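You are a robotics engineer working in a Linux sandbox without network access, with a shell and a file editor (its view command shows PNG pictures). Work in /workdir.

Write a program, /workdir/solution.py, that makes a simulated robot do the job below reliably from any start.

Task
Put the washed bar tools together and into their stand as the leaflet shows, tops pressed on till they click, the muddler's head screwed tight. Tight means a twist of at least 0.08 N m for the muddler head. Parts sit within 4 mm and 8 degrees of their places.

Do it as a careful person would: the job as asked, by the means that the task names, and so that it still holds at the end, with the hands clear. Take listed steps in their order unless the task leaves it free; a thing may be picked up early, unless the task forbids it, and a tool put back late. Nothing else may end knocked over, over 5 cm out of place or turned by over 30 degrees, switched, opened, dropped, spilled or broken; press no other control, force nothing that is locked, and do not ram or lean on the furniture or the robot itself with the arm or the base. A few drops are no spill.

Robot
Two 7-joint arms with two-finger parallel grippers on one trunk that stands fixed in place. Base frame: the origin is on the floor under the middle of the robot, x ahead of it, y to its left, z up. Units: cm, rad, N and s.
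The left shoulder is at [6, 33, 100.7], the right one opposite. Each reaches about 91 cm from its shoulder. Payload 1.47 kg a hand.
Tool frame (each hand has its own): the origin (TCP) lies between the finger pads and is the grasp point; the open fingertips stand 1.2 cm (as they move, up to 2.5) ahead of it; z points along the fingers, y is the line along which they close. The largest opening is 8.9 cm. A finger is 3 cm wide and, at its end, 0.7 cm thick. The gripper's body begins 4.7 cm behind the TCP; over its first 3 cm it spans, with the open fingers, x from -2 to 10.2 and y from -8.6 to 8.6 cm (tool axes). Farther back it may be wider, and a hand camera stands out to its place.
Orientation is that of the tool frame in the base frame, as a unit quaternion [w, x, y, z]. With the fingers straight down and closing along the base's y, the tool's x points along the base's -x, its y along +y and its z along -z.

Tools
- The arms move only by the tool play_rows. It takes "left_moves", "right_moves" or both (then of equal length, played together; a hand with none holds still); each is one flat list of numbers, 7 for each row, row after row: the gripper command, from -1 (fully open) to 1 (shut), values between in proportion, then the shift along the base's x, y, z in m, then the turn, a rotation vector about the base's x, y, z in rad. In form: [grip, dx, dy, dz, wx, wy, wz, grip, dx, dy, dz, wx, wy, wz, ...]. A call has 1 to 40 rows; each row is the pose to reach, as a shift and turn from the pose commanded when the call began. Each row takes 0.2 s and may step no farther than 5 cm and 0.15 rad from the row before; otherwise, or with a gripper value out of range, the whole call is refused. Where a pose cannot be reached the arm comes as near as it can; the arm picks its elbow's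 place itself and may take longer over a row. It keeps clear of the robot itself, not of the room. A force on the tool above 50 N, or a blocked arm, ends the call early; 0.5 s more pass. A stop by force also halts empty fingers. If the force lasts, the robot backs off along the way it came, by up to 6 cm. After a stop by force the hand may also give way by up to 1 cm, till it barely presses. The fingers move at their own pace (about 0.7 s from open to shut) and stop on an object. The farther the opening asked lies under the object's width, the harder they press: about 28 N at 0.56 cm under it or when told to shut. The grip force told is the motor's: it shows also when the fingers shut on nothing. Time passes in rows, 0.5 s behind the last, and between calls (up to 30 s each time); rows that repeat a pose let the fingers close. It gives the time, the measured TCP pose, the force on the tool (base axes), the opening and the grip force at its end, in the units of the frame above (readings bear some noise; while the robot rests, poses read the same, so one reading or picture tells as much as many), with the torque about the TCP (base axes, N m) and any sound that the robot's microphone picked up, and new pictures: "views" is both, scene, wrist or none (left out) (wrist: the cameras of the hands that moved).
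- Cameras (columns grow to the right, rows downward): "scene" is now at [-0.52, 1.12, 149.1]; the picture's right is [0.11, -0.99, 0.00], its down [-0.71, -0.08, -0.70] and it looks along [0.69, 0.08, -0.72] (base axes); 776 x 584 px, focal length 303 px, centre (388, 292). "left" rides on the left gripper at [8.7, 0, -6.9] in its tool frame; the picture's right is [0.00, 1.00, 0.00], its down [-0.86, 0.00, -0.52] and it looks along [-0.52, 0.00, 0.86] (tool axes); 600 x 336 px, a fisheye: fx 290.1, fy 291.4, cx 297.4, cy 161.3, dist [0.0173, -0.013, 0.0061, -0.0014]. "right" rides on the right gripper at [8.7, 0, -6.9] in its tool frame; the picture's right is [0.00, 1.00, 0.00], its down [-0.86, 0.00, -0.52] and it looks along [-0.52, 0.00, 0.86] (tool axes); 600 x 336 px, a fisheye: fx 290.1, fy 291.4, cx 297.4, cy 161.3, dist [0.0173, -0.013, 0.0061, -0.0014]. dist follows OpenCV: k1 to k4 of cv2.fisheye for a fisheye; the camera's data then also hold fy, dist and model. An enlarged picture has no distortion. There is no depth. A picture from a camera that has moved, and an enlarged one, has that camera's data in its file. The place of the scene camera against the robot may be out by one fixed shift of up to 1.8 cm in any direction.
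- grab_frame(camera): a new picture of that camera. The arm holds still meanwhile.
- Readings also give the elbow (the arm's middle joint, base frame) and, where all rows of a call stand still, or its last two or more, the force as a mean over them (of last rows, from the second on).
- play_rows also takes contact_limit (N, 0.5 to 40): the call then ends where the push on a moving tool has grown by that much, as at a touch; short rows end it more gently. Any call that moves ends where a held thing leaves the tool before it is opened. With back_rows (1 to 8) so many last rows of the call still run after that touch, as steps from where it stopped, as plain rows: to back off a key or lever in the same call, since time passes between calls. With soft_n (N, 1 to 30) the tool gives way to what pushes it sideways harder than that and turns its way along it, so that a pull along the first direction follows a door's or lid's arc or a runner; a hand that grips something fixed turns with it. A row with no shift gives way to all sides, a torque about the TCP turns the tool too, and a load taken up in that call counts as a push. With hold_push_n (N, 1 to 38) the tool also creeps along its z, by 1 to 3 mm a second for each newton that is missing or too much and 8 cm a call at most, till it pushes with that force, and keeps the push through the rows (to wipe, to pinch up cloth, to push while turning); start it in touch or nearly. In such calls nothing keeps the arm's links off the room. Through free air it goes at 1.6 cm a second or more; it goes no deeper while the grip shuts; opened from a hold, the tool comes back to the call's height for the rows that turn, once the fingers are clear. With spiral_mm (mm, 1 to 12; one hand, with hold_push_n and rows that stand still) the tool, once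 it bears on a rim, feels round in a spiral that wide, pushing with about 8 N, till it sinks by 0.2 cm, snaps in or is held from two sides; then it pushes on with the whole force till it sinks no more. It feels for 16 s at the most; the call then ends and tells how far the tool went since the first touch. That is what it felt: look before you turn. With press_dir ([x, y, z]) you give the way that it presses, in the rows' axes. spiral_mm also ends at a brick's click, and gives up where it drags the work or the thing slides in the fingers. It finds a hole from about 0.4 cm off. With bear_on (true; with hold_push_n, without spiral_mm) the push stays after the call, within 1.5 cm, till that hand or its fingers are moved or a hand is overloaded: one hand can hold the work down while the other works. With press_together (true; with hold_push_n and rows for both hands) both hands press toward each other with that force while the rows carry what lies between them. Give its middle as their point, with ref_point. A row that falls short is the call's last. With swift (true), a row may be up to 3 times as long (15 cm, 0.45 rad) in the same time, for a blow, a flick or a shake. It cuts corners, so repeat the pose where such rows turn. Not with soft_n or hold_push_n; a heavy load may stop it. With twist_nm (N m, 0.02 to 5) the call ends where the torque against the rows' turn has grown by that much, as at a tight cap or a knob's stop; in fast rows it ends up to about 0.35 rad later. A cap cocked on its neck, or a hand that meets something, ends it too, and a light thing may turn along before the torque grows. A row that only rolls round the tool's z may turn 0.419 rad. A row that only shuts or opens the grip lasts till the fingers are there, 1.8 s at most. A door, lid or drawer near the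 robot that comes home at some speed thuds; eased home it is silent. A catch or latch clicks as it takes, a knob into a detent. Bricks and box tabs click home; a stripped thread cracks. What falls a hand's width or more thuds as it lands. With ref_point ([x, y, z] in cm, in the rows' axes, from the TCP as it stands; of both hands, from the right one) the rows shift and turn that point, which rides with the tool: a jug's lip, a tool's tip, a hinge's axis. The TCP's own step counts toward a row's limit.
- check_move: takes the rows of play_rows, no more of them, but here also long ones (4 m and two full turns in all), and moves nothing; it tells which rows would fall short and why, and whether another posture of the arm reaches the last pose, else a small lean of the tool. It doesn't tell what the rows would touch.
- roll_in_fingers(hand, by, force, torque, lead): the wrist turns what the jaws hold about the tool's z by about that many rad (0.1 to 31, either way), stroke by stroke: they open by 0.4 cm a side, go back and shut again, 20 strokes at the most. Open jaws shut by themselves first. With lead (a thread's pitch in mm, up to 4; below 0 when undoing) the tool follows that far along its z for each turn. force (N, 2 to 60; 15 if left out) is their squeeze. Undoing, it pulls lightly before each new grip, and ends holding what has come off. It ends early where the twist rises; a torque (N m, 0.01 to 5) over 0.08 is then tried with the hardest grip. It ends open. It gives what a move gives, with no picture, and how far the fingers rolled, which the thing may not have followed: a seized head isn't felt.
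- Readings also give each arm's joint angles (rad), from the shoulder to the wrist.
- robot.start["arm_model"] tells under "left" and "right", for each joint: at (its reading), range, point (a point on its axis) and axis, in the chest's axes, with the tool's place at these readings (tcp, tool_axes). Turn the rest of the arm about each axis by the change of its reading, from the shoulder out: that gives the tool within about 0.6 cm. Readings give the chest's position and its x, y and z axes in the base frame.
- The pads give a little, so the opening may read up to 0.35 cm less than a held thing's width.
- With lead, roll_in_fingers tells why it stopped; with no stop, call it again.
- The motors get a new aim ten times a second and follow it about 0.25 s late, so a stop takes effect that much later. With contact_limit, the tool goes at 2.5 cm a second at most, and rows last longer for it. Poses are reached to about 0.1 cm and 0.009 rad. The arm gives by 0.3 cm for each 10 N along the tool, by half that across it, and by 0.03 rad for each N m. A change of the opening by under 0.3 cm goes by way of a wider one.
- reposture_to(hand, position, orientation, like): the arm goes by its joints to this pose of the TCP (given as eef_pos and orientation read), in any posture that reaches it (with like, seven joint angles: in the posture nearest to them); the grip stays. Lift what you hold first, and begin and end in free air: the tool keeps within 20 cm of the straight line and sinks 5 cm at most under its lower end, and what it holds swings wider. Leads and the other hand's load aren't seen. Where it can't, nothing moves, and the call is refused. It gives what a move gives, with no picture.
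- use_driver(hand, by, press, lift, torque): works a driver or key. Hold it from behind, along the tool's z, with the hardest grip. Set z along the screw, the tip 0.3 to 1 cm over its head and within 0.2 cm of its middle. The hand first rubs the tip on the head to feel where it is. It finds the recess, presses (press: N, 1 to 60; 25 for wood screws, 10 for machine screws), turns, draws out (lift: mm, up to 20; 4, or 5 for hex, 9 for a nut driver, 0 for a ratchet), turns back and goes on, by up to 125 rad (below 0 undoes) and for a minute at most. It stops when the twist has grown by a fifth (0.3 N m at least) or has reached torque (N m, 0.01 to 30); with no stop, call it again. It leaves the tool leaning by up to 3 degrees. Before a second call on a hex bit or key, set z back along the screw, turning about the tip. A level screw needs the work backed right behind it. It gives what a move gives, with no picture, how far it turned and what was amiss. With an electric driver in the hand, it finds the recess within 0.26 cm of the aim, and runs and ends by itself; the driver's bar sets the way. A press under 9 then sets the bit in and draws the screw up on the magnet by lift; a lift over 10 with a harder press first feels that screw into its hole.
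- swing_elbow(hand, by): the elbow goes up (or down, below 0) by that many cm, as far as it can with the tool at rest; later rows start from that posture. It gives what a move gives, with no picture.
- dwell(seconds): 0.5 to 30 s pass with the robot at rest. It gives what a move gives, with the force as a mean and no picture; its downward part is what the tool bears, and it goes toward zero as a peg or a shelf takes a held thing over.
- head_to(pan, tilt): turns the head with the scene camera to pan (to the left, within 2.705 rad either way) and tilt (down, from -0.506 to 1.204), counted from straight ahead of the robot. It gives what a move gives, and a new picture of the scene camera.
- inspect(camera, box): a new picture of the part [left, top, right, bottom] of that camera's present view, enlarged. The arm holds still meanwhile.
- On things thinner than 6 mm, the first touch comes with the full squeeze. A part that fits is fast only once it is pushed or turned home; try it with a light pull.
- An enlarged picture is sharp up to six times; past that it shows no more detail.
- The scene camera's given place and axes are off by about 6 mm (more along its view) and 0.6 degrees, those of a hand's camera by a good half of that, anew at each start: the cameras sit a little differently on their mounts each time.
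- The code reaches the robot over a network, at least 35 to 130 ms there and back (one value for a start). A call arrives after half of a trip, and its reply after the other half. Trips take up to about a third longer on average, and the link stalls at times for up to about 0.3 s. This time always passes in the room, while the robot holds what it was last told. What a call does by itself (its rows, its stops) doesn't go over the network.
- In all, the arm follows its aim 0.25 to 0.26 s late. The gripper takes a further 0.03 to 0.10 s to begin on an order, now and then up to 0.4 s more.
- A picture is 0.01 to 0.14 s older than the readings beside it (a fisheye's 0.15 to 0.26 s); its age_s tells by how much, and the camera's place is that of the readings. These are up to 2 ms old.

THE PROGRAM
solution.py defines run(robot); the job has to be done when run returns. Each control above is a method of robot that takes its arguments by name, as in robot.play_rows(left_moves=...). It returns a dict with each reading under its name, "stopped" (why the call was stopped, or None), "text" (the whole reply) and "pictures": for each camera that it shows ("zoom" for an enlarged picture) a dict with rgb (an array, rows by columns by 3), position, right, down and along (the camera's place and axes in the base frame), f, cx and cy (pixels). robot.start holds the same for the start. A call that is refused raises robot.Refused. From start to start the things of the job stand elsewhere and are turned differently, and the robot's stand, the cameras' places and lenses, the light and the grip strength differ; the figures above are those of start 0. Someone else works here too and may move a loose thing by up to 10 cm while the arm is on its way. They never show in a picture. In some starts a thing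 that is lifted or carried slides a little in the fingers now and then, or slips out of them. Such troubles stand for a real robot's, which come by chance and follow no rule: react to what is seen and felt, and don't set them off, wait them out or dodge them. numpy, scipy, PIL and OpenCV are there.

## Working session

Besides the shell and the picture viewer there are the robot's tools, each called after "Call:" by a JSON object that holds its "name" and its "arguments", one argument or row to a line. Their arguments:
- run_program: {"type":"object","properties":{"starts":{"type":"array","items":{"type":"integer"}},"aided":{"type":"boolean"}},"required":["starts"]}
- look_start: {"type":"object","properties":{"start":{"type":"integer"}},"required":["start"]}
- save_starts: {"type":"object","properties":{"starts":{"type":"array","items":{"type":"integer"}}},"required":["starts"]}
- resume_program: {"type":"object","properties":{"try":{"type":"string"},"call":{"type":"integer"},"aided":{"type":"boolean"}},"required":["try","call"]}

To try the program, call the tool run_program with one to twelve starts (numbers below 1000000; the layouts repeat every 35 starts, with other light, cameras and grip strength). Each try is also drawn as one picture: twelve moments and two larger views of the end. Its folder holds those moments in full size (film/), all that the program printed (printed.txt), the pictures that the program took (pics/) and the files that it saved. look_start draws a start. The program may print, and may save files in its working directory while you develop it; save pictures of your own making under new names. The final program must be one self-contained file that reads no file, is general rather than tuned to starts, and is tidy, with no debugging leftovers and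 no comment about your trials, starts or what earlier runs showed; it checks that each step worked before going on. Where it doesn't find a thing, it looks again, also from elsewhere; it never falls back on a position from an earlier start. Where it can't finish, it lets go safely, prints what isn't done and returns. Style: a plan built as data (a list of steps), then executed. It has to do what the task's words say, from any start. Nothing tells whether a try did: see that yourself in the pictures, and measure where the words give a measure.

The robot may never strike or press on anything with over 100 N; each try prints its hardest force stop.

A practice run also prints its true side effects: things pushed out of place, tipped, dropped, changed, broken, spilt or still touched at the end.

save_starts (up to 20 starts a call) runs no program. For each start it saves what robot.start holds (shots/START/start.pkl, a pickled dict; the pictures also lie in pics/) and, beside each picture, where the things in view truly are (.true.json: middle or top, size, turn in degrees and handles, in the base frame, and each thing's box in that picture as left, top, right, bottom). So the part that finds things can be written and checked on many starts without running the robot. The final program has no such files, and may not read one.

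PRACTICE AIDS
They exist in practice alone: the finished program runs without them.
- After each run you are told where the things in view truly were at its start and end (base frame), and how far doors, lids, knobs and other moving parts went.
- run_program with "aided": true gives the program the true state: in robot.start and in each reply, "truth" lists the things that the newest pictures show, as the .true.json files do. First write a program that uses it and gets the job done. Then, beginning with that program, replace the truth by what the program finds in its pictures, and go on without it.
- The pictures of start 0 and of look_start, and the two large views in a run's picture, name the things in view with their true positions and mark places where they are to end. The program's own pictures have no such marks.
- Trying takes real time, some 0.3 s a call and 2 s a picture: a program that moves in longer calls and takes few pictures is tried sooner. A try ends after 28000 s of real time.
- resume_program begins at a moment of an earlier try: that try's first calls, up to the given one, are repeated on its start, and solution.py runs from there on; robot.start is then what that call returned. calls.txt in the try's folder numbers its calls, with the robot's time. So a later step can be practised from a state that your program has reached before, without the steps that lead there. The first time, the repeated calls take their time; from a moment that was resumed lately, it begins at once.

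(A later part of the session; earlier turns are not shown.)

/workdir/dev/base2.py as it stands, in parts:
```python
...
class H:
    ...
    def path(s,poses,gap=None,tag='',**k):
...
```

Call:
{"name": "run_program", "arguments": {
  "starts": [57,58,59,62,63,65,66,67,68,69]
}}

```text
start 57: the program ran to its end; ended at 1834 s after 1230 calls; force stops 0; side effects: none; picture: runs/027_start57/film.png
truly, at the start (base frame, cm): brass shaker body middle [69.4, 37.0, 84.9], turned 124.0 degrees; bitters bottle middle [50.8, 12.1, 84.8], turned -17.0 degrees; wooden muddler handle middle [66.4, 17.6, 86.9], turned -102.0 degrees; large thimble measure middle [58.3, 25.5, 83.3], turned 1.0 degrees; small thimble measure middle [49.1, -4.4, 82.7], turned 6.0 degrees; brass stirrer middle [66.3, -22.0, 89.9], turned -96.0 degrees; brass stirrer middle [65.6, -29.0, 89.9], turned -96.0 degrees; cocktail pick middle [60.8, -21.6, 85.1], turned -96.0 degrees; cocktail pick middle [55.5, -21.0, 85.1], turned -96.0 degrees; cocktail pick middle [60.1, -28.5, 85.1], turned -96.0 degrees; cocktail pick middle [54.8, -28.0, 85.1], turned -96.0 degrees; julep strainer middle [71.9, -26.1, 87.6], turned -96.0 degrees; lemon reamer middle [60.4, -38.6, 86.3], turned 95.0 degrees; brass strainer top middle [65.2, 27.0, 82.5], turned 163.0 degrees; brass shaker cap middle [52.8, 19.8, 81.0], turned -161.0 degrees; muddler head middle [53.9, -0.5, 81.3], turned 154.0 degrees
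truly, at the end (base frame, cm): brass shaker body middle [69.6, 9.1, 85.7], turned 55.0 degrees; bitters bottle middle [66.1, 1.8, 85.6], turned 0.0 degrees; wooden muddler handle middle [66.2, -4.5, 87.7], turned -105.0 degrees; large thimble measure middle [61.1, 10.0, 84.1], turned -2.0 degrees; small thimble measure middle [60.5, 4.8, 83.5], turned 94.0 degrees; brass stirrer middle [72.2, -4.9, 90.1], turned -90.0 degrees; brass stirrer middle [72.2, -10.4, 90.1], turned -89.0 degrees; cocktail pick middle [59.9, -7.2, 85.3], turned -30.0 degrees; cocktail pick middle [59.9, -0.1, 85.3], turned -76.0 degrees; cocktail pick middle [60.2, -10.8, 85.3], turned -81.0 degrees; cocktail pick middle [60.2, -3.9, 85.3], turned -37.0 degrees; julep strainer middle [72.1, 1.8, 87.8], turned -91.0 degrees; lemon reamer middle [66.2, -10.4, 87.1], turned 107.0 degrees; brass strainer top middle [69.6, 9.1, 92.3], turned 148.0 degrees; brass shaker cap middle [69.6, 9.1, 94.5], turned -153.0 degrees; muddler head middle [66.2, -4.5, 94.7], turned 178.0 degrees
no longer in place: small thimble
the head is not where it was
the hand finds no room to set the pick 4 down
the pick 4 does not go in
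the pick 4 does not go in
no longer in place: cup 1
all done

start 58: the program ran to its end; ended at 1277 s after 740 calls; force stops 0; side effects: none; picture: runs/027_start58/film.png
truly, at the start (base frame, cm): brass shaker body middle [66.5, 43.3, 84.9], turned 15.0 degrees; bitters bottle middle [63.7, 28.6, 84.8], turned -86.0 degrees; wooden muddler handle middle [48.3, 15.3, 86.9], turned -125.0 degrees; large thimble measure middle [48.8, 9.6, 83.3], turned -175.0 degrees; small thimble measure middle [43.1, 21.0, 82.7], turned -111.0 degrees; brass stirrer middle [61.3, -6.9, 89.9], turned -91.0 degrees; brass stirrer middle [61.2, -13.9, 89.9], turned -91.0 degrees; cocktail pick middle [55.8, -6.9, 85.1], turned -91.0 degrees; cocktail pick middle [50.4, -6.9, 85.1], turned -91.0 degrees; cocktail pick middle [55.7, -13.9, 85.1], turned -91.0 degrees; cocktail pick middle [50.3, -13.9, 85.1], turned -91.0 degrees; julep strainer middle [67.2, -10.5, 87.6], turned -91.0 degrees; lemon reamer middle [47.8, -0.1, 86.3], turned 171.0 degrees; brass strainer top middle [46.1, 28.2, 82.5], turned -145.0 degrees; brass shaker cap middle [44.0, 43.3, 81.0], turned -78.0 degrees; muddler head middle [56.5, 28.1, 81.3], turned 155.0 degrees
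truly, at the end (base frame, cm): brass shaker body middle [64.6, 19.0, 85.7], turned -9.0 degrees; bitters bottle middle [61.1, 11.8, 85.6], turned -86.0 degrees; wooden muddler handle middle [61.1, 5.5, 87.7], turned -114.0 degrees; large thimble measure middle [55.9, 20.0, 84.1], turned 156.0 degrees; small thimble measure middle [55.5, 14.7, 83.5], turned -104.0 degrees; brass stirrer middle [67.1, 5.0, 90.1], turned -91.0 degrees; brass stirrer middle [67.2, -0.4, 90.1], turned -89.0 degrees; cocktail pick middle [54.8, 2.5, 85.3], turned -66.0 degrees; cocktail pick middle [55.1, 9.9, 85.3], turned -54.0 degrees; cocktail pick middle [55.0, -1.2, 85.3], turned -32.0 degrees; cocktail pick middle [55.1, 6.4, 85.3], turned -58.0 degrees; julep strainer middle [67.3, 11.7, 87.8], turned -90.0 degrees; lemon reamer middle [61.3, -0.5, 87.1], turned 148.0 degrees; brass strainer top middle [64.6, 19.0, 92.3], turned -136.0 degrees; brass shaker cap middle [64.6, 19.0, 94.5], turned -137.0 degrees; muddler head middle [61.1, 5.5, 94.7], turned 130.0 degrees
all done

start 59: the program ran to its end; ended at 1367 s after 778 calls; force stops 0; side effects: none; picture: runs/027_start59/film.png
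truly, at the start (base frame, cm): brass shaker body middle [70.7, 16.1, 84.9], turned 2.0 degrees; bitters bottle middle [55.3, 8.1, 84.8], turned 171.0 degrees; wooden muddler handle middle [65.4, 5.9, 86.9], turned -57.0 degrees; large thimble measure middle [56.3, -4.9, 83.3], turned 83.0 degrees; small thimble measure middle [54.1, -22.4, 82.7], turned 50.0 degrees; brass stirrer middle [72.2, -29.0, 89.9], turned -90.0 degrees; brass stirrer middle [72.2, -36.0, 89.9], turned -90.0 degrees; cocktail pick middle [66.7, -29.1, 85.1], turned -90.0 degrees; cocktail pick middle [61.3, -29.1, 85.1], turned -90.0 degrees; cocktail pick middle [66.7, -36.1, 85.1], turned -90.0 degrees; cocktail pick middle [61.3, -36.1, 85.1], turned -90.0 degrees; julep strainer middle [78.2, -32.5, 87.6], turned -90.0 degrees; lemon reamer middle [69.8, -44.8, 86.3], turned -87.0 degrees; brass strainer top middle [61.2, 15.0, 82.5], turned -82.0 degrees; brass shaker cap middle [63.3, 23.7, 81.0], turned -11.0 degrees; muddler head middle [57.6, -14.1, 81.3], turned 68.0 degrees
truly, at the end (base frame, cm): brass shaker body middle [74.6, -1.0, 85.7], turned 4.0 degrees; bitters bottle middle [71.1, -8.2, 85.6], turned 122.0 degrees; wooden muddler handle middle [71.1, -14.6, 87.7], turned -104.0 degrees; large thimble measure middle [66.0, 0.0, 84.1], turned 81.0 degrees; small thimble measure middle [65.5, -5.2, 83.5], turned 97.0 degrees; brass stirrer middle [77.2, -14.9, 90.1], turned -89.0 degrees; brass stirrer middle [77.1, -20.3, 90.1], turned -91.0 degrees; cocktail pick middle [64.9, -17.6, 85.3], turned -9.0 degrees; cocktail pick middle [65.2, -10.2, 85.3], turned -58.0 degrees; cocktail pick middle [65.2, -21.2, 85.3], turned -38.0 degrees; cocktail pick middle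 [65.2, -14.0, 85.3], turned -66.0 degrees; julep strainer middle [77.2, -8.2, 87.8], turned -90.0 degrees; lemon reamer middle [71.1, -20.4, 87.1], turned 82.0 degrees; brass strainer top middle [74.6, -1.0, 92.3], turned -76.0 degrees; brass shaker cap middle [74.6, -1.0, 94.5], turned -16.0 degrees; muddler head middle [71.1, -14.6, 94.7], turned 65.0 degrees
no longer in place: red syrup
the reamer is not where it was
all done

start 62: the program ran to its end; ended at 1240 s after 718 calls; force stops 0; side effects: none; picture: runs/027_start62/film.png
truly, at the start (base frame, cm): brass shaker body middle [69.9, 16.7, 84.9], turned -91.0 degrees; bitters bottle middle [73.0, 9.3, 84.8], turned -85.0 degrees; wooden muddler handle middle [59.6, 0.0, 86.9], turned -78.0 degrees; large thimble measure middle [54.4, -2.5, 83.3], turned -114.0 degrees; small thimble measure middle [60.5, 15.1, 82.7], turned -32.0 degrees; brass stirrer middle [70.8, -27.7, 89.9], turned -92.0 degrees; brass stirrer middle [70.6, -34.7, 89.9], turned -92.0 degrees; cocktail pick middle [65.3, -27.6, 85.1], turned -92.0 degrees; cocktail pick middle [59.9, -27.5, 85.1], turned -92.0 degrees; cocktail pick middle [65.1, -34.6, 85.1], turned -92.0 degrees; cocktail pick middle [59.7, -34.5, 85.1], turned -92.0 degrees; julep strainer middle [76.7, -31.3, 87.6], turned -92.0 degrees; lemon reamer middle [60.5, -42.4, 86.3], turned -62.0 degrees; brass strainer top middle [85.8, 23.7, 82.5], turned 102.0 degrees; brass shaker cap middle [61.1, 24.0, 81.0], turned 162.0 degrees; muddler head middle [53.8, -21.1, 81.3], turned 62.0 degrees
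truly, at the end (base frame, cm): brass shaker body middle [74.5, -1.0, 85.7], turned -102.0 degrees; bitters bottle middle [71.2, -8.3, 85.6], turned -68.0 degrees; wooden muddler handle middle [71.1, -14.7, 87.7], turned -78.0 degrees; large thimble measure middle [66.1, 0.0, 84.1], turned -115.0 degrees; small thimble measure middle [65.4, -5.2, 83.5], turned -21.0 degrees; brass stirrer middle [77.2, -14.9, 90.1], turned -89.0 degrees; brass stirrer middle [77.2, -20.4, 90.1], turned -90.0 degrees; cocktail pick middle [65.0, -17.5, 85.3], turned -22.0 degrees; cocktail pick middle [65.1, -10.0, 85.3], turned -73.0 degrees; cocktail pick middle [64.8, -21.1, 85.3], turned -16.0 degrees; cocktail pick middle [64.9, -14.0, 85.3], turned -68.0 degrees; julep strainer middle [77.1, -8.2, 87.8], turned -90.0 degrees; lemon reamer middle [71.2, -20.4, 87.1], turned -71.0 degrees; brass strainer top middle [74.5, -1.0, 92.3], turned 84.0 degrees; brass shaker cap middle [74.5, -1.0, 94.5], turned 72.0 degrees; muddler head middle [71.1, -14.7, 94.7], turned 110.0 degrees
all done

start 63: the program ran to its end; ended at 1295 s after 750 calls; force stops 0; side effects: none; picture: runs/027_start63/film.png
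truly, at the start (base frame, cm): brass shaker body middle [62.5, 19.1, 84.9], turned -171.0 degrees; bitters bottle middle [53.4, 2.7, 84.8], turned 179.0 degrees; wooden muddler handle middle [71.6, 13.7, 86.9], turned -100.0 degrees; large thimble measure middle [51.2, -10.1, 83.3], turned 89.0 degrees; small thimble measure middle [59.9, -40.4, 82.7], turned -120.0 degrees; brass stirrer middle [67.2, -24.0, 89.9], turned -90.0 degrees; brass stirrer middle [67.2, -31.0, 89.9], turned -90.0 degrees; cocktail pick middle [61.7, -24.1, 85.1], turned -90.0 degrees; cocktail pick middle [56.3, -24.1, 85.1], turned -90.0 degrees; cocktail pick middle [61.7, -31.1, 85.1], turned -90.0 degrees; cocktail pick middle [56.3, -31.1, 85.1], turned -90.0 degrees; julep strainer middle [73.2, -27.5, 87.6], turned -90.0 degrees; lemon reamer middle [53.8, -40.6, 86.3], turned 156.0 degrees; brass strainer top middle [51.0, 10.6, 82.5], turned 97.0 degrees; brass shaker cap middle [50.7, 20.9, 81.0], turned -91.0 degrees; muddler head middle [66.9, 32.5, 81.3], turned -10.0 degrees
truly, at the end (base frame, cm): brass shaker body middle [69.6, 3.9, 85.7], turned -167.0 degrees; bitters bottle middle [66.2, -3.2, 85.6], turned 138.0 degrees; wooden muddler handle middle [66.3, -9.7, 87.7], turned -87.0 degrees; large thimble measure middle [60.9, 5.0, 84.1], turned 120.0 degrees; small thimble measure middle [60.4, -0.1, 83.5], turned -71.0 degrees; brass stirrer middle [72.2, -10.0, 90.1], turned -91.0 degrees; brass stirrer middle [72.2, -15.4, 90.1], turned -91.0 degrees; cocktail pick middle [59.8, -12.6, 85.3], turned -76.0 degrees; cocktail pick middle [59.9, -5.4, 85.3], turned -69.0 degrees; cocktail pick middle [59.8, -16.0, 85.3], turned 5.0 degrees; cocktail pick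 middle [60.2, -8.7, 85.3], turned -47.0 degrees; julep strainer middle [72.3, -3.2, 87.8], turned -90.0 degrees; lemon reamer middle [66.2, -15.4, 87.1], turned -163.0 degrees; brass strainer top middle [69.6, 3.9, 92.3], turned 99.0 degrees; brass shaker cap middle [69.6, 3.9, 94.5], turned -91.0 degrees; muddler head middle [66.3, -9.7, 94.7], turned -137.0 degrees
the cap left the fingers
all done

start 65: the program ran to its end; ended at 1345 s after 767 calls; force stops 0; side effects: none; picture: runs/027_start65/film.png
truly, at the start (base frame, cm): brass shaker body middle [53.6, 34.9, 84.9], turned 2.0 degrees; bitters bottle middle [39.8, 40.1, 84.8], turned 109.0 degrees; wooden muddler handle middle [53.3, 22.9, 86.9], turned -100.0 degrees; large thimble measure middle [41.3, 24.3, 83.3], turned -178.0 degrees; small thimble measure middle [43.0, -5.5, 82.7], turned -149.0 degrees; brass stirrer middle [57.2, -14.0, 89.9], turned -90.0 degrees; brass stirrer middle [57.2, -21.0, 89.9], turned -90.0 degrees; cocktail pick middle [51.7, -14.1, 85.1], turned -90.0 degrees; cocktail pick middle [46.3, -14.1, 85.1], turned -90.0 degrees; cocktail pick middle [51.7, -21.1, 85.1], turned -90.0 degrees; cocktail pick middle [46.3, -21.1, 85.1], turned -90.0 degrees; julep strainer middle [63.2, -17.5, 87.6], turned -90.0 degrees; lemon reamer middle [50.3, -29.0, 86.3], turned -48.0 degrees; brass strainer top middle [46.2, 32.8, 82.5], turned -85.0 degrees; brass shaker cap middle [41.8, 13.1, 81.0], turned 56.0 degrees; muddler head middle [48.0, 26.3, 81.3], turned 157.0 degrees
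truly, at the end (base frame, cm): brass shaker body middle [59.6, 14.0, 85.7], turned -35.0 degrees; bitters bottle middle [56.1, 6.9, 85.6], turned 9.0 degrees; wooden muddler handle middle [56.1, 0.5, 87.7], turned 24.0 degrees; large thimble measure middle [51.0, 15.0, 84.1], turned -143.0 degrees; small thimble measure middle [50.3, 9.8, 83.5], turned -45.0 degrees; brass stirrer middle [62.2, -0.1, 90.1], turned -90.0 degrees; brass stirrer middle [62.2, -5.3, 90.1], turned -89.0 degrees; cocktail pick middle [49.9, -2.2, 85.3], turned -62.0 degrees; cocktail pick middle [49.9, 4.9, 85.3], turned -30.0 degrees; cocktail pick middle [50.0, -6.1, 85.3], turned -25.0 degrees; cocktail pick middle [49.8, 1.3, 85.3], turned -113.0 degrees; julep strainer middle [62.2, 6.9, 87.8], turned -96.0 degrees; lemon reamer middle [56.3, -5.4, 87.1], turned -76.0 degrees; brass strainer top middle [59.6, 14.0, 92.3], turned -75.0 degrees; brass shaker cap middle [59.6, 14.0, 94.5], turned 95.0 degrees; muddler head middle [56.1, 0.5, 94.7], turned -139.0 degrees
the handle left the fingers
no longer in place: handle
all done

start 66: the program ran to its end; ended at 1480 s after 877 calls; force stops 0; side effects: none; picture: runs/027_start66/film.png
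truly, at the start (base frame, cm): brass shaker body middle [81.1, 28.4, 84.9], turned 21.0 degrees; bitters bottle middle [65.3, 28.2, 84.8], turned -35.0 degrees; wooden muddler handle middle [56.7, 12.0, 86.9], turned -68.0 degrees; large thimble measure middle [56.7, -8.0, 83.3], turned 9.0 degrees; small thimble measure middle [56.5, -17.3, 82.7], turned 62.0 degrees; brass stirrer middle [70.0, -24.0, 89.9], turned -84.0 degrees; brass stirrer middle [70.7, -30.9, 89.9], turned -84.0 degrees; cocktail pick middle [64.5, -24.7, 85.1], turned -84.0 degrees; cocktail pick middle [59.2, -25.3, 85.1], turned -84.0 degrees; cocktail pick middle [65.3, -31.6, 85.1], turned -84.0 degrees; cocktail pick middle [59.9, -32.2, 85.1], turned -84.0 degrees; julep strainer middle [76.3, -26.8, 87.6], turned -84.0 degrees; lemon reamer middle [68.8, -39.1, 86.3], turned 70.0 degrees; brass strainer top middle [55.8, 19.5, 82.5], turned 151.0 degrees; brass shaker cap middle [74.7, 13.1, 81.0], turned -25.0 degrees; muddler head middle [67.2, 13.5, 81.3], turned 90.0 degrees
truly, at the end (base frame, cm): brass shaker body middle [74.6, 4.0, 85.7], turned 3.0 degrees; bitters bottle middle [71.2, -3.4, 85.6], turned -105.0 degrees; wooden muddler handle middle [71.1, -9.6, 87.7], turned -69.0 degrees; large thimble measure middle [66.0, 5.0, 84.1], turned 17.0 degrees; small thimble measure middle [65.5, -0.2, 83.5], turned 104.0 degrees; brass stirrer middle [77.2, -10.0, 90.1], turned -89.0 degrees; brass stirrer middle [77.2, -15.4, 90.1], turned -88.0 degrees; cocktail pick middle [65.2, -12.2, 85.3], turned 112.0 degrees; cocktail pick middle [64.8, -5.3, 85.3], turned -65.0 degrees; cocktail pick middle [64.9, -16.1, 85.3], turned -67.0 degrees; cocktail pick middle [64.9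, -8.9, 85.3], turned -29.0 degrees; julep strainer middle [77.2, -3.2, 87.8], turned -90.0 degrees; lemon reamer middle [71.2, -15.5, 87.1], turned 86.0 degrees; brass strainer top middle [74.6, 4.0, 92.3], turned 144.0 degrees; brass shaker cap middle [74.6, 4.0, 94.5], turned -17.0 degrees; muddler head middle [71.1, -9.6, 94.7], turned 77.0 degrees
no longer in place: small thimble
the pick 3 does not line up with its place
the hand finds no room to set the pick 3 down
all done

start 67: the program ran to its end; ended at 1252 s after 719 calls; force stops 0; side effects: none; picture: runs/027_start67/film.png
truly, at the start (base frame, cm): brass shaker body middle [64.7, 21.0, 84.9], turned -178.0 degrees; bitters bottle middle [48.8, -1.2, 84.8], turned -147.0 degrees; wooden muddler handle middle [44.2, 14.7, 86.9], turned -86.0 degrees; large thimble measure middle [45.6, 31.0, 83.3], turned -76.0 degrees; small thimble measure middle [68.0, -31.8, 82.7], turned 174.0 degrees; brass stirrer middle [61.4, -19.1, 89.9], turned -94.0 degrees; brass stirrer middle [60.8, -26.1, 89.9], turned -94.0 degrees; cocktail pick middle [55.9, -18.8, 85.1], turned -94.0 degrees; cocktail pick middle [50.5, -18.4, 85.1], turned -94.0 degrees; cocktail pick middle [55.4, -25.8, 85.1], turned -94.0 degrees; cocktail pick middle [50.0, -25.4, 85.1], turned -94.0 degrees; julep strainer middle [67.1, -23.1, 87.6], turned -94.0 degrees; lemon reamer middle [58.4, -35.1, 86.3], turned -60.0 degrees; brass strainer top middle [55.7, 28.1, 82.5], turned 70.0 degrees; brass shaker cap middle [47.1, 7.7, 81.0], turned -8.0 degrees; muddler head middle [56.7, 20.8, 81.3], turned -177.0 degrees
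truly, at the end (base frame, cm): brass shaker body middle [64.6, 9.0, 85.7], turned 172.0 degrees; bitters bottle middle [61.1, 1.7, 85.6], turned -123.0 degrees; wooden muddler handle middle [61.1, -4.5, 87.7], turned -96.0 degrees; large thimble measure middle [56.0, 9.9, 84.1], turned -143.0 degrees; small thimble measure middle [55.4, 4.7, 83.5], turned -79.0 degrees; brass stirrer middle [67.2, -5.0, 90.1], turned -90.0 degrees; brass stirrer middle [67.2, -10.4, 90.1], turned -90.0 degrees; cocktail pick middle [55.0, -7.2, 85.3], turned -85.0 degrees; cocktail pick middle [54.8, -0.2, 85.3], turned -63.0 degrees; cocktail pick middle [55.2, -11.1, 85.3], turned -42.0 degrees; cocktail pick middle [55.0, -3.7, 85.3], turned -25.0 degrees; julep strainer middle [67.2, 1.8, 87.8], turned -90.0 degrees; lemon reamer middle [61.1, -10.3, 87.1], turned -105.0 degrees; brass strainer top middle [64.6, 9.0, 92.3], turned 54.0 degrees; brass shaker cap middle [64.6, 9.0, 94.5], turned -46.0 degrees; muddler head middle [61.1, -4.5, 94.7], turned 162.0 degrees
all done

start 68: the program ran to its end; ended at 1201 s after 710 calls; force stops 0; side effects: none; picture: runs/027_start68/film.png
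truly, at the start (base frame, cm): brass shaker body middle [46.7, 17.1, 84.9], turned 164.0 degrees; bitters bottle middle [72.8, 37.9, 84.8], turned 179.0 degrees; wooden muddler handle middle [56.9, 23.1, 86.9], turned -84.0 degrees; large thimble measure middle [64.7, 21.8, 83.3], turned 117.0 degrees; small thimble measure middle [53.2, -26.3, 82.7], turned 28.0 degrees; brass stirrer middle [62.2, -14.0, 89.9], turned -90.0 degrees; brass stirrer middle [62.2, -21.0, 89.9], turned -90.0 degrees; cocktail pick middle [56.7, -14.1, 85.1], turned -90.0 degrees; cocktail pick middle [51.3, -14.1, 85.1], turned -90.0 degrees; cocktail pick middle [56.7, -21.1, 85.1], turned -90.0 degrees; cocktail pick middle [51.3, -21.1, 85.1], turned -90.0 degrees; julep strainer middle [68.2, -17.5, 87.6], turned -90.0 degrees; lemon reamer middle [70.6, -29.0, 86.3], turned 104.0 degrees; brass strainer top middle [59.8, 32.7, 82.5], turned -138.0 degrees; brass shaker cap middle [50.9, 25.4, 81.0], turned 87.0 degrees; muddler head middle [46.1, 3.9, 81.3], turned 67.0 degrees
truly, at the end (base frame, cm): brass shaker body middle [64.6, 13.9, 85.7], turned 166.0 degrees; bitters bottle middle [61.1, 6.8, 85.6], turned 179.0 degrees; wooden muddler handle middle [61.1, 0.3, 87.7], turned -90.0 degrees; large thimble measure middle [56.0, 15.0, 84.1], turned 136.0 degrees; small thimble measure middle [55.4, 9.8, 83.5], turned 4.0 degrees; brass stirrer middle [67.1, 0.0, 90.1], turned -91.0 degrees; brass stirrer middle [67.2, -5.4, 90.1], turned -92.0 degrees; cocktail pick middle [54.9, -2.6, 85.3], turned -78.0 degrees; cocktail pick middle [54.8, 4.6, 85.3], turned -63.0 degrees; cocktail pick middle [54.8, -6.0, 85.3], turned -13.0 degrees; cocktail pick middle [54.8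, 1.4, 85.3], turned -36.0 degrees; julep strainer middle [67.2, 6.8, 87.8], turned -90.0 degrees; lemon reamer middle [61.3, -5.4, 87.1], turned 97.0 degrees; brass strainer top middle [64.6, 13.9, 92.3], turned -155.0 degrees; brass shaker cap middle [64.6, 13.9, 94.5], turned 49.0 degrees; muddler head middle [61.1, 0.3, 94.7], turned 72.0 degrees
all done

start 69: the program ran to its end; ended at 1232 s after 714 calls; force stops 0; side effects: none; picture: runs/027_start69/film.png
truly, at the start (base frame, cm): brass shaker body middle [69.8, 10.2, 84.9], turned -58.0 degrees; bitters bottle middle [60.7, 22.5, 84.8], turned 78.0 degrees; wooden muddler handle middle [58.2, 6.8, 86.9], turned -52.0 degrees; large thimble measure middle [49.4, -19.2, 83.3], turned 169.0 degrees; small thimble measure middle [52.6, 8.2, 82.7], turned -132.0 degrees; brass stirrer middle [66.6, -29.8, 89.9], turned -90.0 degrees; brass stirrer middle [66.5, -36.8, 89.9], turned -90.0 degrees; cocktail pick middle [61.1, -29.9, 85.1], turned -90.0 degrees; cocktail pick middle [55.7, -29.8, 85.1], turned -90.0 degrees; cocktail pick middle [61.1, -36.9, 85.1], turned -90.0 degrees; cocktail pick middle [55.7, -36.8, 85.1], turned -90.0 degrees; julep strainer middle [72.6, -33.3, 87.6], turned -90.0 degrees; lemon reamer middle [51.7, -45.6, 86.3], turned -75.0 degrees; brass strainer top middle [72.0, 22.6, 82.5], turned 98.0 degrees; brass shaker cap middle [49.9, 2.6, 81.0], turned -172.0 degrees; muddler head middle [46.7, 11.5, 81.3], turned 53.0 degrees
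truly, at the end (base frame, cm): brass shaker body middle [69.6, -1.1, 85.7], turned -66.0 degrees; bitters bottle middle [66.2, -8.1, 85.6], turned 24.0 degrees; wooden muddler handle middle [66.1, -14.8, 87.7], turned -102.0 degrees; large thimble measure middle [61.0, 0.0, 84.1], turned -148.0 degrees; small thimble measure middle [60.5, -5.2, 83.5], turned -113.0 degrees; brass stirrer middle [72.3, -15.0, 90.1], turned -91.0 degrees; brass stirrer middle [72.1, -20.4, 90.1], turned -91.0 degrees; cocktail pick middle [59.9, -17.4, 85.3], turned -30.0 degrees; cocktail pick middle [59.9, -10.4, 85.3], turned -38.0 degrees; cocktail pick middle [59.8, -21.2, 85.3], turned -55.0 degrees; cocktail pick middle [59.9, -13.8, 85.3], turned -46.0 degrees; julep strainer middle [72.2, -8.3, 87.8], turned -90.0 degrees; lemon reamer middle [66.2, -20.6, 87.1], turned -108.0 degrees; brass strainer top middle [69.6, -1.1, 92.3], turned 79.0 degrees; brass shaker cap middle [69.6, -1.1, 94.5], turned 119.0 degrees; muddler head middle [66.1, -14.8, 94.7], turned 38.0 degrees
all done
```

```bash
cd /workdir; cp solution.py dev/bak/solution_run027.py; cp -r dev/src dev/bak/src_run027; ls runs/027_start57 runs/027_start57/film; ls runs/027_start57/pics | tail -8; cat runs/027_start57/printed.txt; tail -5 runs/027_start57/calls.txt | cut -c1-200; cut -d' ' -f1,2,4- /tmp/fall5.txt | sort -k2,2 | tr '\n' ';'
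```

```text
runs/027_start57:
calls.txt
film
film.png
pics
printed.txt
solution.py

runs/027_start57/film:
00_0s.png
01_31s.png
02_109s.png
03_170s.png
04_255s.png
05_419s.png
06_593s.png
07_930s.png
08_1093s.png
09_1278s.png
10_1574s.png
11_1834s.png
984_zoom.json
984_zoom.png
985_zoom.json
985_zoom.png
989_zoom.json
989_zoom.png
990_zoom.json
990_zoom.png
no longer in place: small thimble
the head is not where it was
the hand finds no room to set the pick 4 down
the pick 4 does not go in
the pick 4 does not go in
no longer in place: cup 1
all done
1226 1827.8 s reposture_to
1227 1830.6 s play_rows
1228 1831.7 s dwell
1229 1831.8 s inspect
1230 1833.7 s reposture_to
12 cap 0 0 0 0 0 13 [-2.4 13.  -2.4] -58;26 cap 0 1 0 0 1 8 [-1.9  7.1  1.6] 109;183 head 0 0 0 1 1 19 [ 2.5 -9.6  1.3] 59;77 head 0 0 0 0 0 11 [-10.2  -3.1  -2.7] -130;112 julep 0 0 0 0 0 10 [ 14.6 -19.7  -3.4] -40;133 julep 0 0 0 1 1 7 [ 11.4 -14.5  -3.4] -83;161 julep 0 0 0 0 0 13 [6.8 4.2 0.6] 58;181 julep 1 1 1 1 1 4 [ 1.1 -5.7  0.6] 147;2 julep 1 1 1 1 1 3 [ 3.  -5.9  0.6] -176;201 julep 0 0 0 0 0 8 [ 12.2 -24.5  -3.4] -64;28 julep 0 0 0 0 0 10 [ 4.1 -7.1  0.6] -162;38 julep 0 0 1 1 1 7 [ 6.1 -0.1  0.6] -154;66 julep 0 1 1 1 1 5 [ 3.3 -9.9  0.6] -109;87 julep 0 0 0 0 0 10 [13.1 -7.8 -3.4] 91;98 julep 0 0 0 0 0 12 [10.6  2.9 -3.4] 92;78 large_thimble 0 0 0 0 0 24 [-10.   -7.4  -2.3] 91;145 pick_1 0 0 0 0 0 20 [ -6.8 -15.8  -3.6] -38;31 pick_1 0 0 1 1 1 17 [ -9.2 -17.5   0.2] 38;61 pick_1 0 0 0 0 0 87 [-13.2 -19.   -3.6] 170;92 pick_1 0 0 0 0 0 21 [ -5.3 -18.4  -3.6] 18;146 pick_2 0 0 0 0 0 18 [ -5.2 -15.1  -3.6] -176;207 pick_2 1 1 1 1 1 15 [ -5.8 -18.8   0.2] 53;21 pick_2 0 0 0 0 1 23 [-5.1 -8.2  0.4] -31;52 pick_2 0 0 0 0 0 15 [-11.8 -18.5  -3.6] -174;62 pick_2 0 0 0 0 1 90 [-4.1 -9.6  0.4] 57;93 pick_2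 0 0 0 0 1 25 [-0.9 -8.5  0.4] -26;107 pick_3 0 0 0 0 0 21 [ -3.5 -17.1  -3.6] -6;118 pick_3 0 0 0 0 1 24 [-5.4 -8.9  0.4] -35;157 pick_3 0 1 1 1 1 16 [-7.8 -7.4  0.4] 84;94 pick_3 0 0 0 0 1 27 [ -5.2 -11.5   0.4] 66;140 pick_4 0 1 1 1 1 11 [ -3.7 -13.7   0.4] -13;73 pick_4 0 1 1 1 1 10 [ -8.9 -14.6  -3.6] 140;69 pourer 0 0 0 1 1 17 [3.  1.2 1. ] -59;104 small_thimble 0 0 0 0 0 23 [-10.2  -1.   -2.7] -108;113 stirrer_1 1 1 1 1 1 2 [  3.5 -11.    0.4] -58;124 stirrer_1 0 0 0 0 0 15 [ 1.7 -8.2  0.4] 46;142 stirrer_1 0 0 1 1 1 12 [ 5.7 -8.2  0.4] 22;162 stirrer_1 1 1 1 1 1 16 [  6.  -23.    0.2] -26;171 stirrer_1 0 0 0 0 0 12 [ -2.9 -15.1  -3.6] -179;191 stirrer_1 0 0 0 0 0 14 [  2.  -17.9  -3.6] -2;202 stirrer_1 0 0 0 0 0 17 [ 4.4 -4.2  0.4] 111;76 stirrer_1 0 0 0 0 0 15 [-0.3 -8.4  0.4] 90;88 stirrer_1 0 1 1 1 1 10 [ 6.8 -9.1  0.4] -7;111 stirrer_2 1 1 1 1 1 5 [ -1.5 -11.4   0.4] 175;123 stirrer_2 0 0 0 0 0 17 [ 11.8 -27.1  -3.6] 66;151 stirrer_2 0 0 0 0 0 10 [  4.3 -30.6  -3.6] -151;160 stirrer_2 0 0 0 0 0 16 [ 10.1 -18.5  -3.6] -79;190 stirrer_2 0 0 0 0 0 11 [ -7.5 -30.8  -3.6] -174;27 stirrer_2 0 0 0 0 0 13 [ 16.2 -26.6  -3.6] -8;37 stirrer_2 0 0 1 1 1 8 [ -4.6 -30.2  -3.6] -167;47 stirrer_2 0 0 1 1 1 13 [  8.2 -23.3   0.2] 31;56 stirrer_2 0 0 0 0 0 38 [  4.2 -15.5  -3.6] -170;65 stirrer_2 0 0 1 1 1 13 [  5.7 -10.    0.4] 108;75 stirrer_2 1 1 1 1 1 5 [ -1.  -12.3   0.4] -173;86 stirrer_2 0 0 1 1 1 8 [ -7.1 -17.6  -3.6] 168;97 stirrer_2 0 0 1 1 1 9 [ -2.5 -23.7   0.2] 134;0 top 0 1 0 0 0 6 [-3.6 13.8 -1.2] -175;121 top 0 0 0 0 0 8 [10.5 10.7 -1.2] -3;159 top 0 0 0 0 0 8 [11.1  8.4 -1.2] -23;
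```

```bash
cd /workdir; cat > dev/ends.py <<'EOF'
import sys,glob,os,cv2,numpy as np
ims=[]
for d in sorted(glob.glob('/workdir/runs/%s_*'%sys.argv[1])):
    fs=sorted(glob.glob(d+'/pics/*_zoom.png'),key=lambda f:int(os.path.basename(f).split('_')[0]))
    im=cv2.imread(fs[int(sys.argv[2]) if len(sys.argv)>2 else -1]); im=(255*(im/255.)**.7).astype(np.uint8)
    s=min(400/im.shape[1],440/im.shape[0]); im=cv2.resize(im,None,fx=s,fy=s,interpolation=cv2.INTER_AREA)
    t=np.zeros((440,400,3),np.uint8); t[:im.shape[0],:im.shape[1]]=im[:440,:400]
    cv2.putText(t,d.split('_')[-1],(4,18),0,.6,(0,255,255),2); ims.append(t)
while len(ims)%4: ims.append(ims[0]*0)
cv2.imwrite('/tmp/ends.png',np.vstack([np.hstack(ims[i:i+4]) for i in range(0,len(ims),4)]))
EOF
python3 dev/ends.py 027
```

```text
(no output)
```

View /tmp/ends.png

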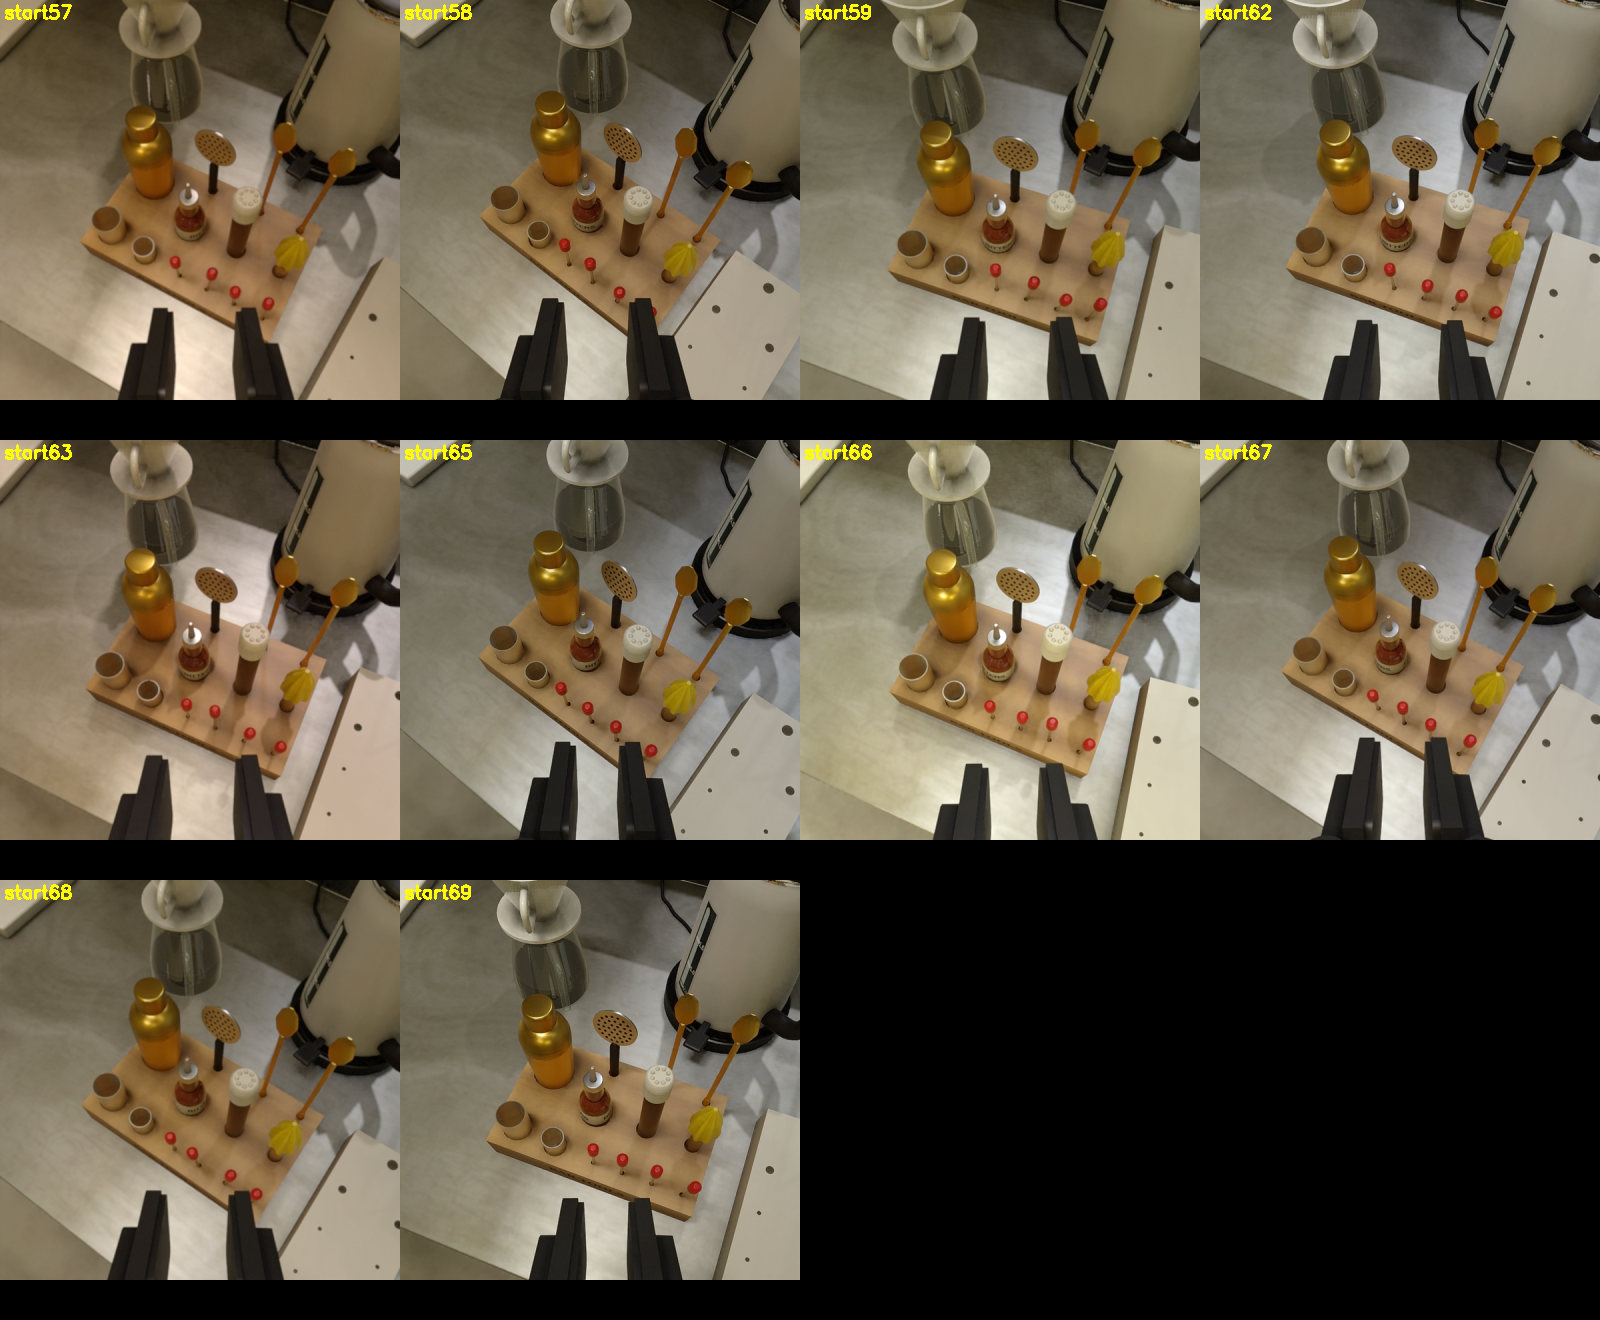

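```bash
cd /workdir; awk '$1>660 && $1<1230 {printf "%s", ($4=="play_rows"?"p":$4=="dwell"?".":$4=="inspect"?"i":$4=="grab_frame"?"g":"\n["$1" "$2"]R")}' runs/027_start57/calls.txt; echo; ls runs/027_start57/pics | grep png | sort -n | awk -F_ '$1>700 && $1<860' | tr '\n' ' '; echo;  awk '$1>600 {printf "%s", ($4=="play_rows"?"p":$4=="dwell"?".":$4=="inspect"?"i":$4=="grab_frame"?"g":"\n["$1" "$2"]R")}' runs/027_start66/calls.txt; cat dev/sh.py
```

```text
ip
[663 1141.7]Rii
[666 1143.6]Rp.gp.i.gpppppp.iipppppppp.ip
[695 1199.4]Rii
[698 1201.3]Rp.gp.i.gpppppp.iippppp.ip
[724 1249.2]Rii
[727 1251.1]Rp.gp.i.gpppppp.iippp.iippp.iippp.iipppppppp.iippp.iippp.iipppppp.iippp.iippppppp.iippppppppp.iipp.iipppppppp.iipp.iipp.iipp.iipp.iippppp.iippppppppp.iippppppppp.iipppppppppp.iippppppppp.iipp.iipp.iipp.iipp.iippppppppp.iipp.iipp.iippppppppp.iippppppppp.iippppppppp.iipppppp.iippppppppp.iipp.iipp.iippppppppp.iipppppp.iippppppp.iippppppppp.iippppp.iipppppppp.iippppppppp.iipppppppp.iippppp.iipp.iipp.iippppp.iippppppppp.iippppppppp
[1157 1716.0]Riip.ip.ip.ip
[1170 1735.5]R
[1171 1748.3]Rp.gp
[1176 1758.2]Rii
[1179 1764.8]Rp.gp.ii.gpppppppp.iipppppp.iipppppp.ip
[1218 1820.5]Riiiip.i
[1226 1827.8]Rp.i
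703_zoom.png 704_zoom.png 711_zoom.png 714_zoom.png 715_zoom.png 719_right.png 723_zoom.png 725_right.png 733_zoom.png 734_zoom.png 744_zoom.png 747_zoom.png 748_zoom.png 752_right.png 755_zoom.png 757_right.png 766_zoom.png 767_zoom.png 774_zoom.png 777_zoom.png 778_zoom.png 782_right.png 785_zoom.png 787_right.png 796_zoom.png 797_zoom.png 802_zoom.png 803_zoom.png 808_zoom.png 809_zoom.png 814_zoom.png 815_zoom.png 825_zoom.png 826_zoom.png 831_zoom.png 832_zoom.png 837_zoom.png 838_zoom.png 846_zoom.png 847_zoom.png 852_zoom.png 853_zoom.png 
p
[602 1024.1]Rii
[605 1025.9]Rp.gp.i.gpppppp.iippppppppp.ip
[635 1079.5]Rii
[638 1081.2]Rp.gp.i.gpppppp.iippppp.ip
[664 1128.6]Rii
[667 1130.7]Rp.gp.i.gpppppp.iippppppp.ip
[695 1181.9]Rii
[698 1183.9]Rp.gp.i.gpppppp.iippp.iipp.iipp.iipp.iippppp
[742 1247.3]Riip.ip.ip.ip
[755 1267.1]R
[756 1280.0]Rp.gp.ii.gpppppppp.iippppppppp
[786 1326.4]Riip.ip.ip.ip
[799 1344.6]R
[800 1352.5]Rp.gp.ii.gpppppppppp.iippppppppp.ip
[835 1413.7]Rii
[838 1415.7]Rp.gp.i.gpppppp.iipppppp.ip
[865 1465.5]Riiiip.i
[873 1473.5]Rp.i
[877 1479.8]Rimport cv2,numpy as np,sys,glob
d='/workdir/runs/%s/pics/'%sys.argv[1]; ims=[]; W,H=420,316
for n in sys.argv[2:]:
    f=glob.glob(d+'%03d_*.png'%int(n))[0]; im=cv2.imread(f); s=min(W/im.shape[1],H/im.shape[0]); im=cv2.resize(im,None,fx=s,fy=s,interpolation=cv2.INTER_AREA)
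    im=(255*(im/255)**.75).astype(np.uint8); im=np.pad(im,((0,H-im.shape[0]),(0,W-im.shape[1]),(0,0))); cv2.putText(im,n,(3,15),0,.5,(0,255,255)); ims.append(im)
while len(ims)%3: ims.append(0*ims[0])
cv2.imwrite('/tmp/a.png',np.vstack([np.hstack(ims[i:i+3]) for i in range(0,len(ims),3)]))
```

```bash
cd /workdir; cmp solution.py dev/bak/solution_run027.py && echo same; python3 dev/sh.py 027_start57 785 796 797 802 803 808 814 815 825 826 846 847
```

```text
same
```

View /tmp/a.png

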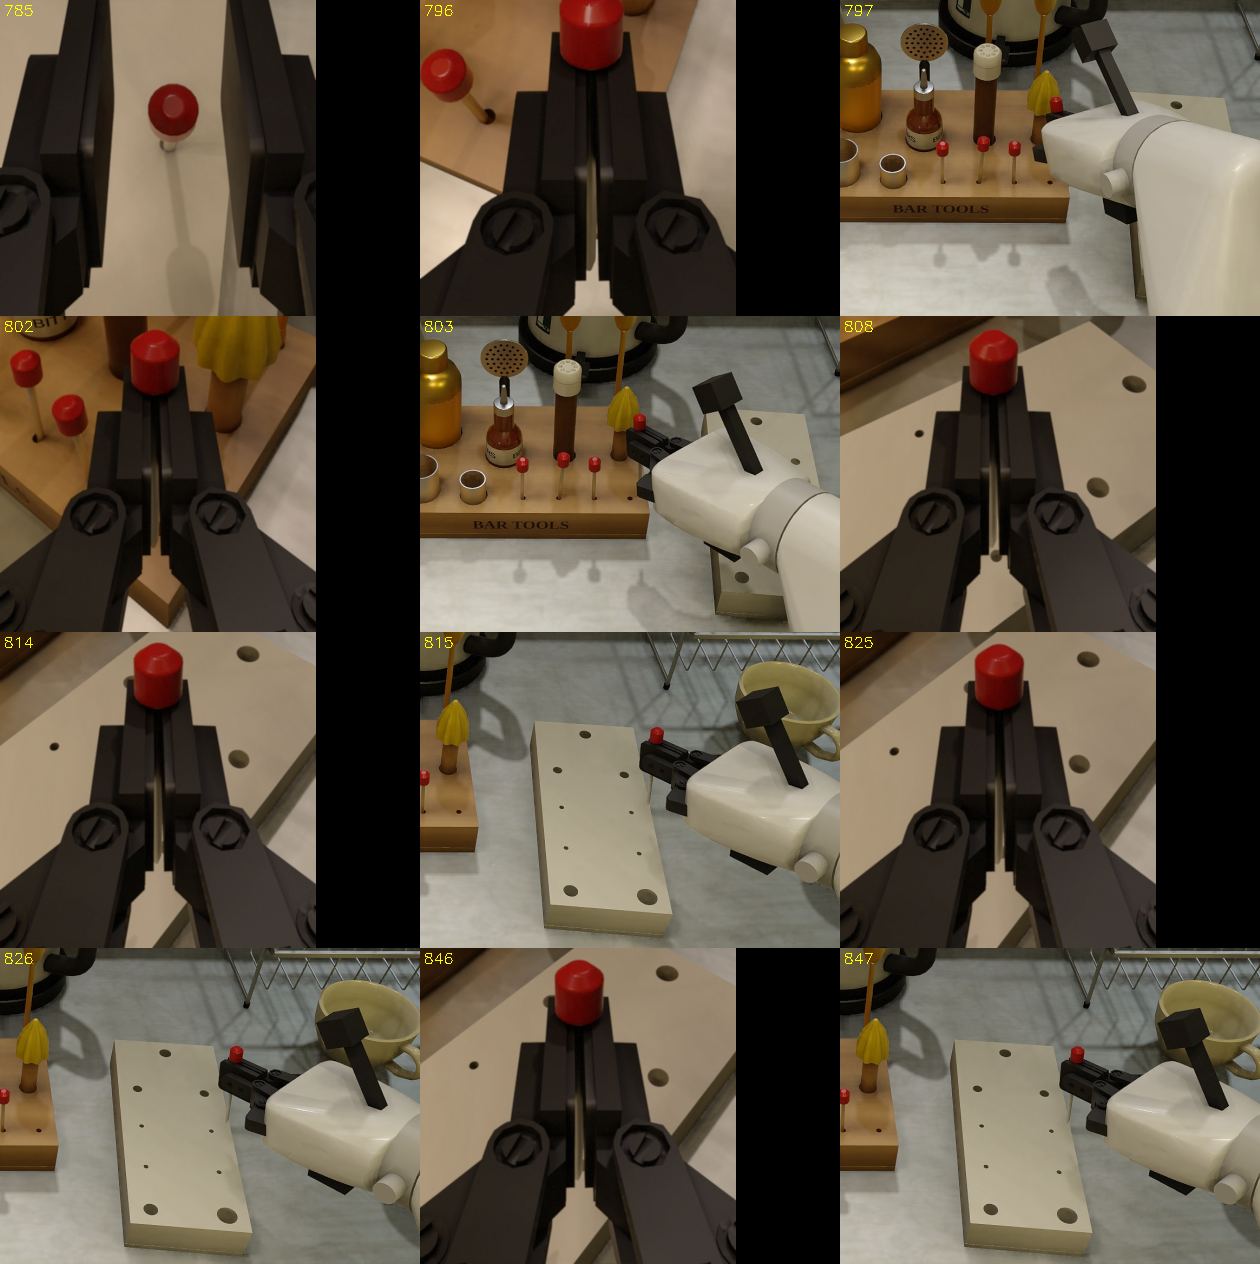

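```bash
cd /workdir; python3 dev/sh.py 027_start57 703 733 766 704 734 767; cp /tmp/a.png /tmp/b.png; ls runs/027_start66/pics | grep png | sort -n | awk -F_ '$1>745 && $1<900' | tr '\n' ' '; cat runs/027_start57/pics/796_zoom.json; cat dev/h1.py dev/hs.py
```

```text
747_zoom.png 748_zoom.png 753_right.png 756_zoom.png 758_right.png 766_zoom.png 767_zoom.png 772_zoom.png 773_zoom.png 777_zoom.png 778_zoom.png 782_zoom.png 783_zoom.png 787_zoom.png 788_zoom.png 795_zoom.png 796_zoom.png 800_zoom.png 803_zoom.png 806_zoom.png 812_right.png 815_zoom.png 816_zoom.png 818_right.png 828_zoom.png 829_zoom.png 841_zoom.png 842_zoom.png 845_zoom.png 848_zoom.png 851_zoom.png 857_right.png 860_zoom.png 861_zoom.png 863_right.png 876_zoom.png 877_zoom.png 888_zoom.png 891_zoom.png 892_zoom.png 896_right.png 899_zoom.png {"position": [57.41, -12.16, 103.59], "right": [0.3755, -0.9269, -0.0014], "down": [-0.8289, -0.3352, -0.4479], "along": [0.4146, 0.1693, -0.8942], "f": 1117.2, "cx": 308.3, "cy": -59.1, "age_s": 0.222}from held import *
Eyes._view.__defaults__=(-.7,)
C=[c for k in '01' for c in pickle.load(open('held%s.pkl'%k,'rb'))]
blade=sys.argv[2]=='b'
C=[c for c in C if (c['name'].split()[0] in('julep','stirrer'))==blade]
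n=len(C)//2; C=C[:n] if sys.argv[1]=='0' else C[n:]
for c in C:
    j,h,views=restore(c); t=h.load; old=t.pose; t0=time.time(); o=j.world.known(t)
    j.world.refit_load(h,views); new=t.pose; top=t.shape.blade.origin[2]*UP if blade else t.shape.length*UP
    F=Pose(R=np.column_stack([unit(np.cross(h.pose.R[:,1],old.axis)),h.pose.R[:,1],old.axis]))
    f=lambda v:'[%5.2f %5.2f %5.2f]'%tuple(v)
    print('%-11s %-4s %-9s %d %s foot%s top%s spin %4.0f like %s -> %s'%(c['run'],str(c['n'])[:4],c['name'],c['nth'],h.name[0],f(F.local(new.p-old.p)),f(F.local(new.apply(top)-old.apply(top))),wrapped(new.yaw-old.yaw),*[' '.join('%.2f'%likeness(t.shape,p,[v],o) for v in views) for p in (old,new)]),
      c['true'] and 'T%s %3.0f'%(f(t.middle-c['true']['centre']),wrapped(new.yaw-c['true']['yaw']-90,180)) or '','%.0fs'%(time.time()-t0),flush=True)
import re,sys,numpy as np
def rd(f):
    out=[]
    for l in open(f):
        m=re.search(r'foot\[(.*?)\] top\[(.*?)\] spin +(\S+) like (\S+) (\S+) -> (\S+) (\S+)',l); T=re.search(r'T\[(.*?)\]',l)
        out.append((l.rstrip(),np.array(m[1].split(),float),np.array(m[2].split(),float),float(m[3]),np.array([m[6],m[7]],float),T and np.array(T[1].split(),float)))
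    return out
A,B=rd(sys.argv[1]),rd(sys.argv[2]); thr=float(sys.argv[3]) if len(sys.argv)>3 else .5
for X in (A,B): print('like',np.mean([x[4] for x in X],0).round(3),'foot rms',np.sqrt(np.mean([x[1]**2 for x in X],0)).round(3),'T rms',np.sqrt(np.mean([x[5]**2 for x in X if x[5] is not None and abs(x[5]).max()<3],0)).round(3))
for a,b in zip(A,B):
    if b[4][0]<thr or abs(b[1]).max()>.2+.1*(thr<.4) or abs(b[3])>3.5 and thr>.4 or abs(a[1]-b[1]).max()>.15: print(b[0][:140],'| was',a[1],a[4])
```

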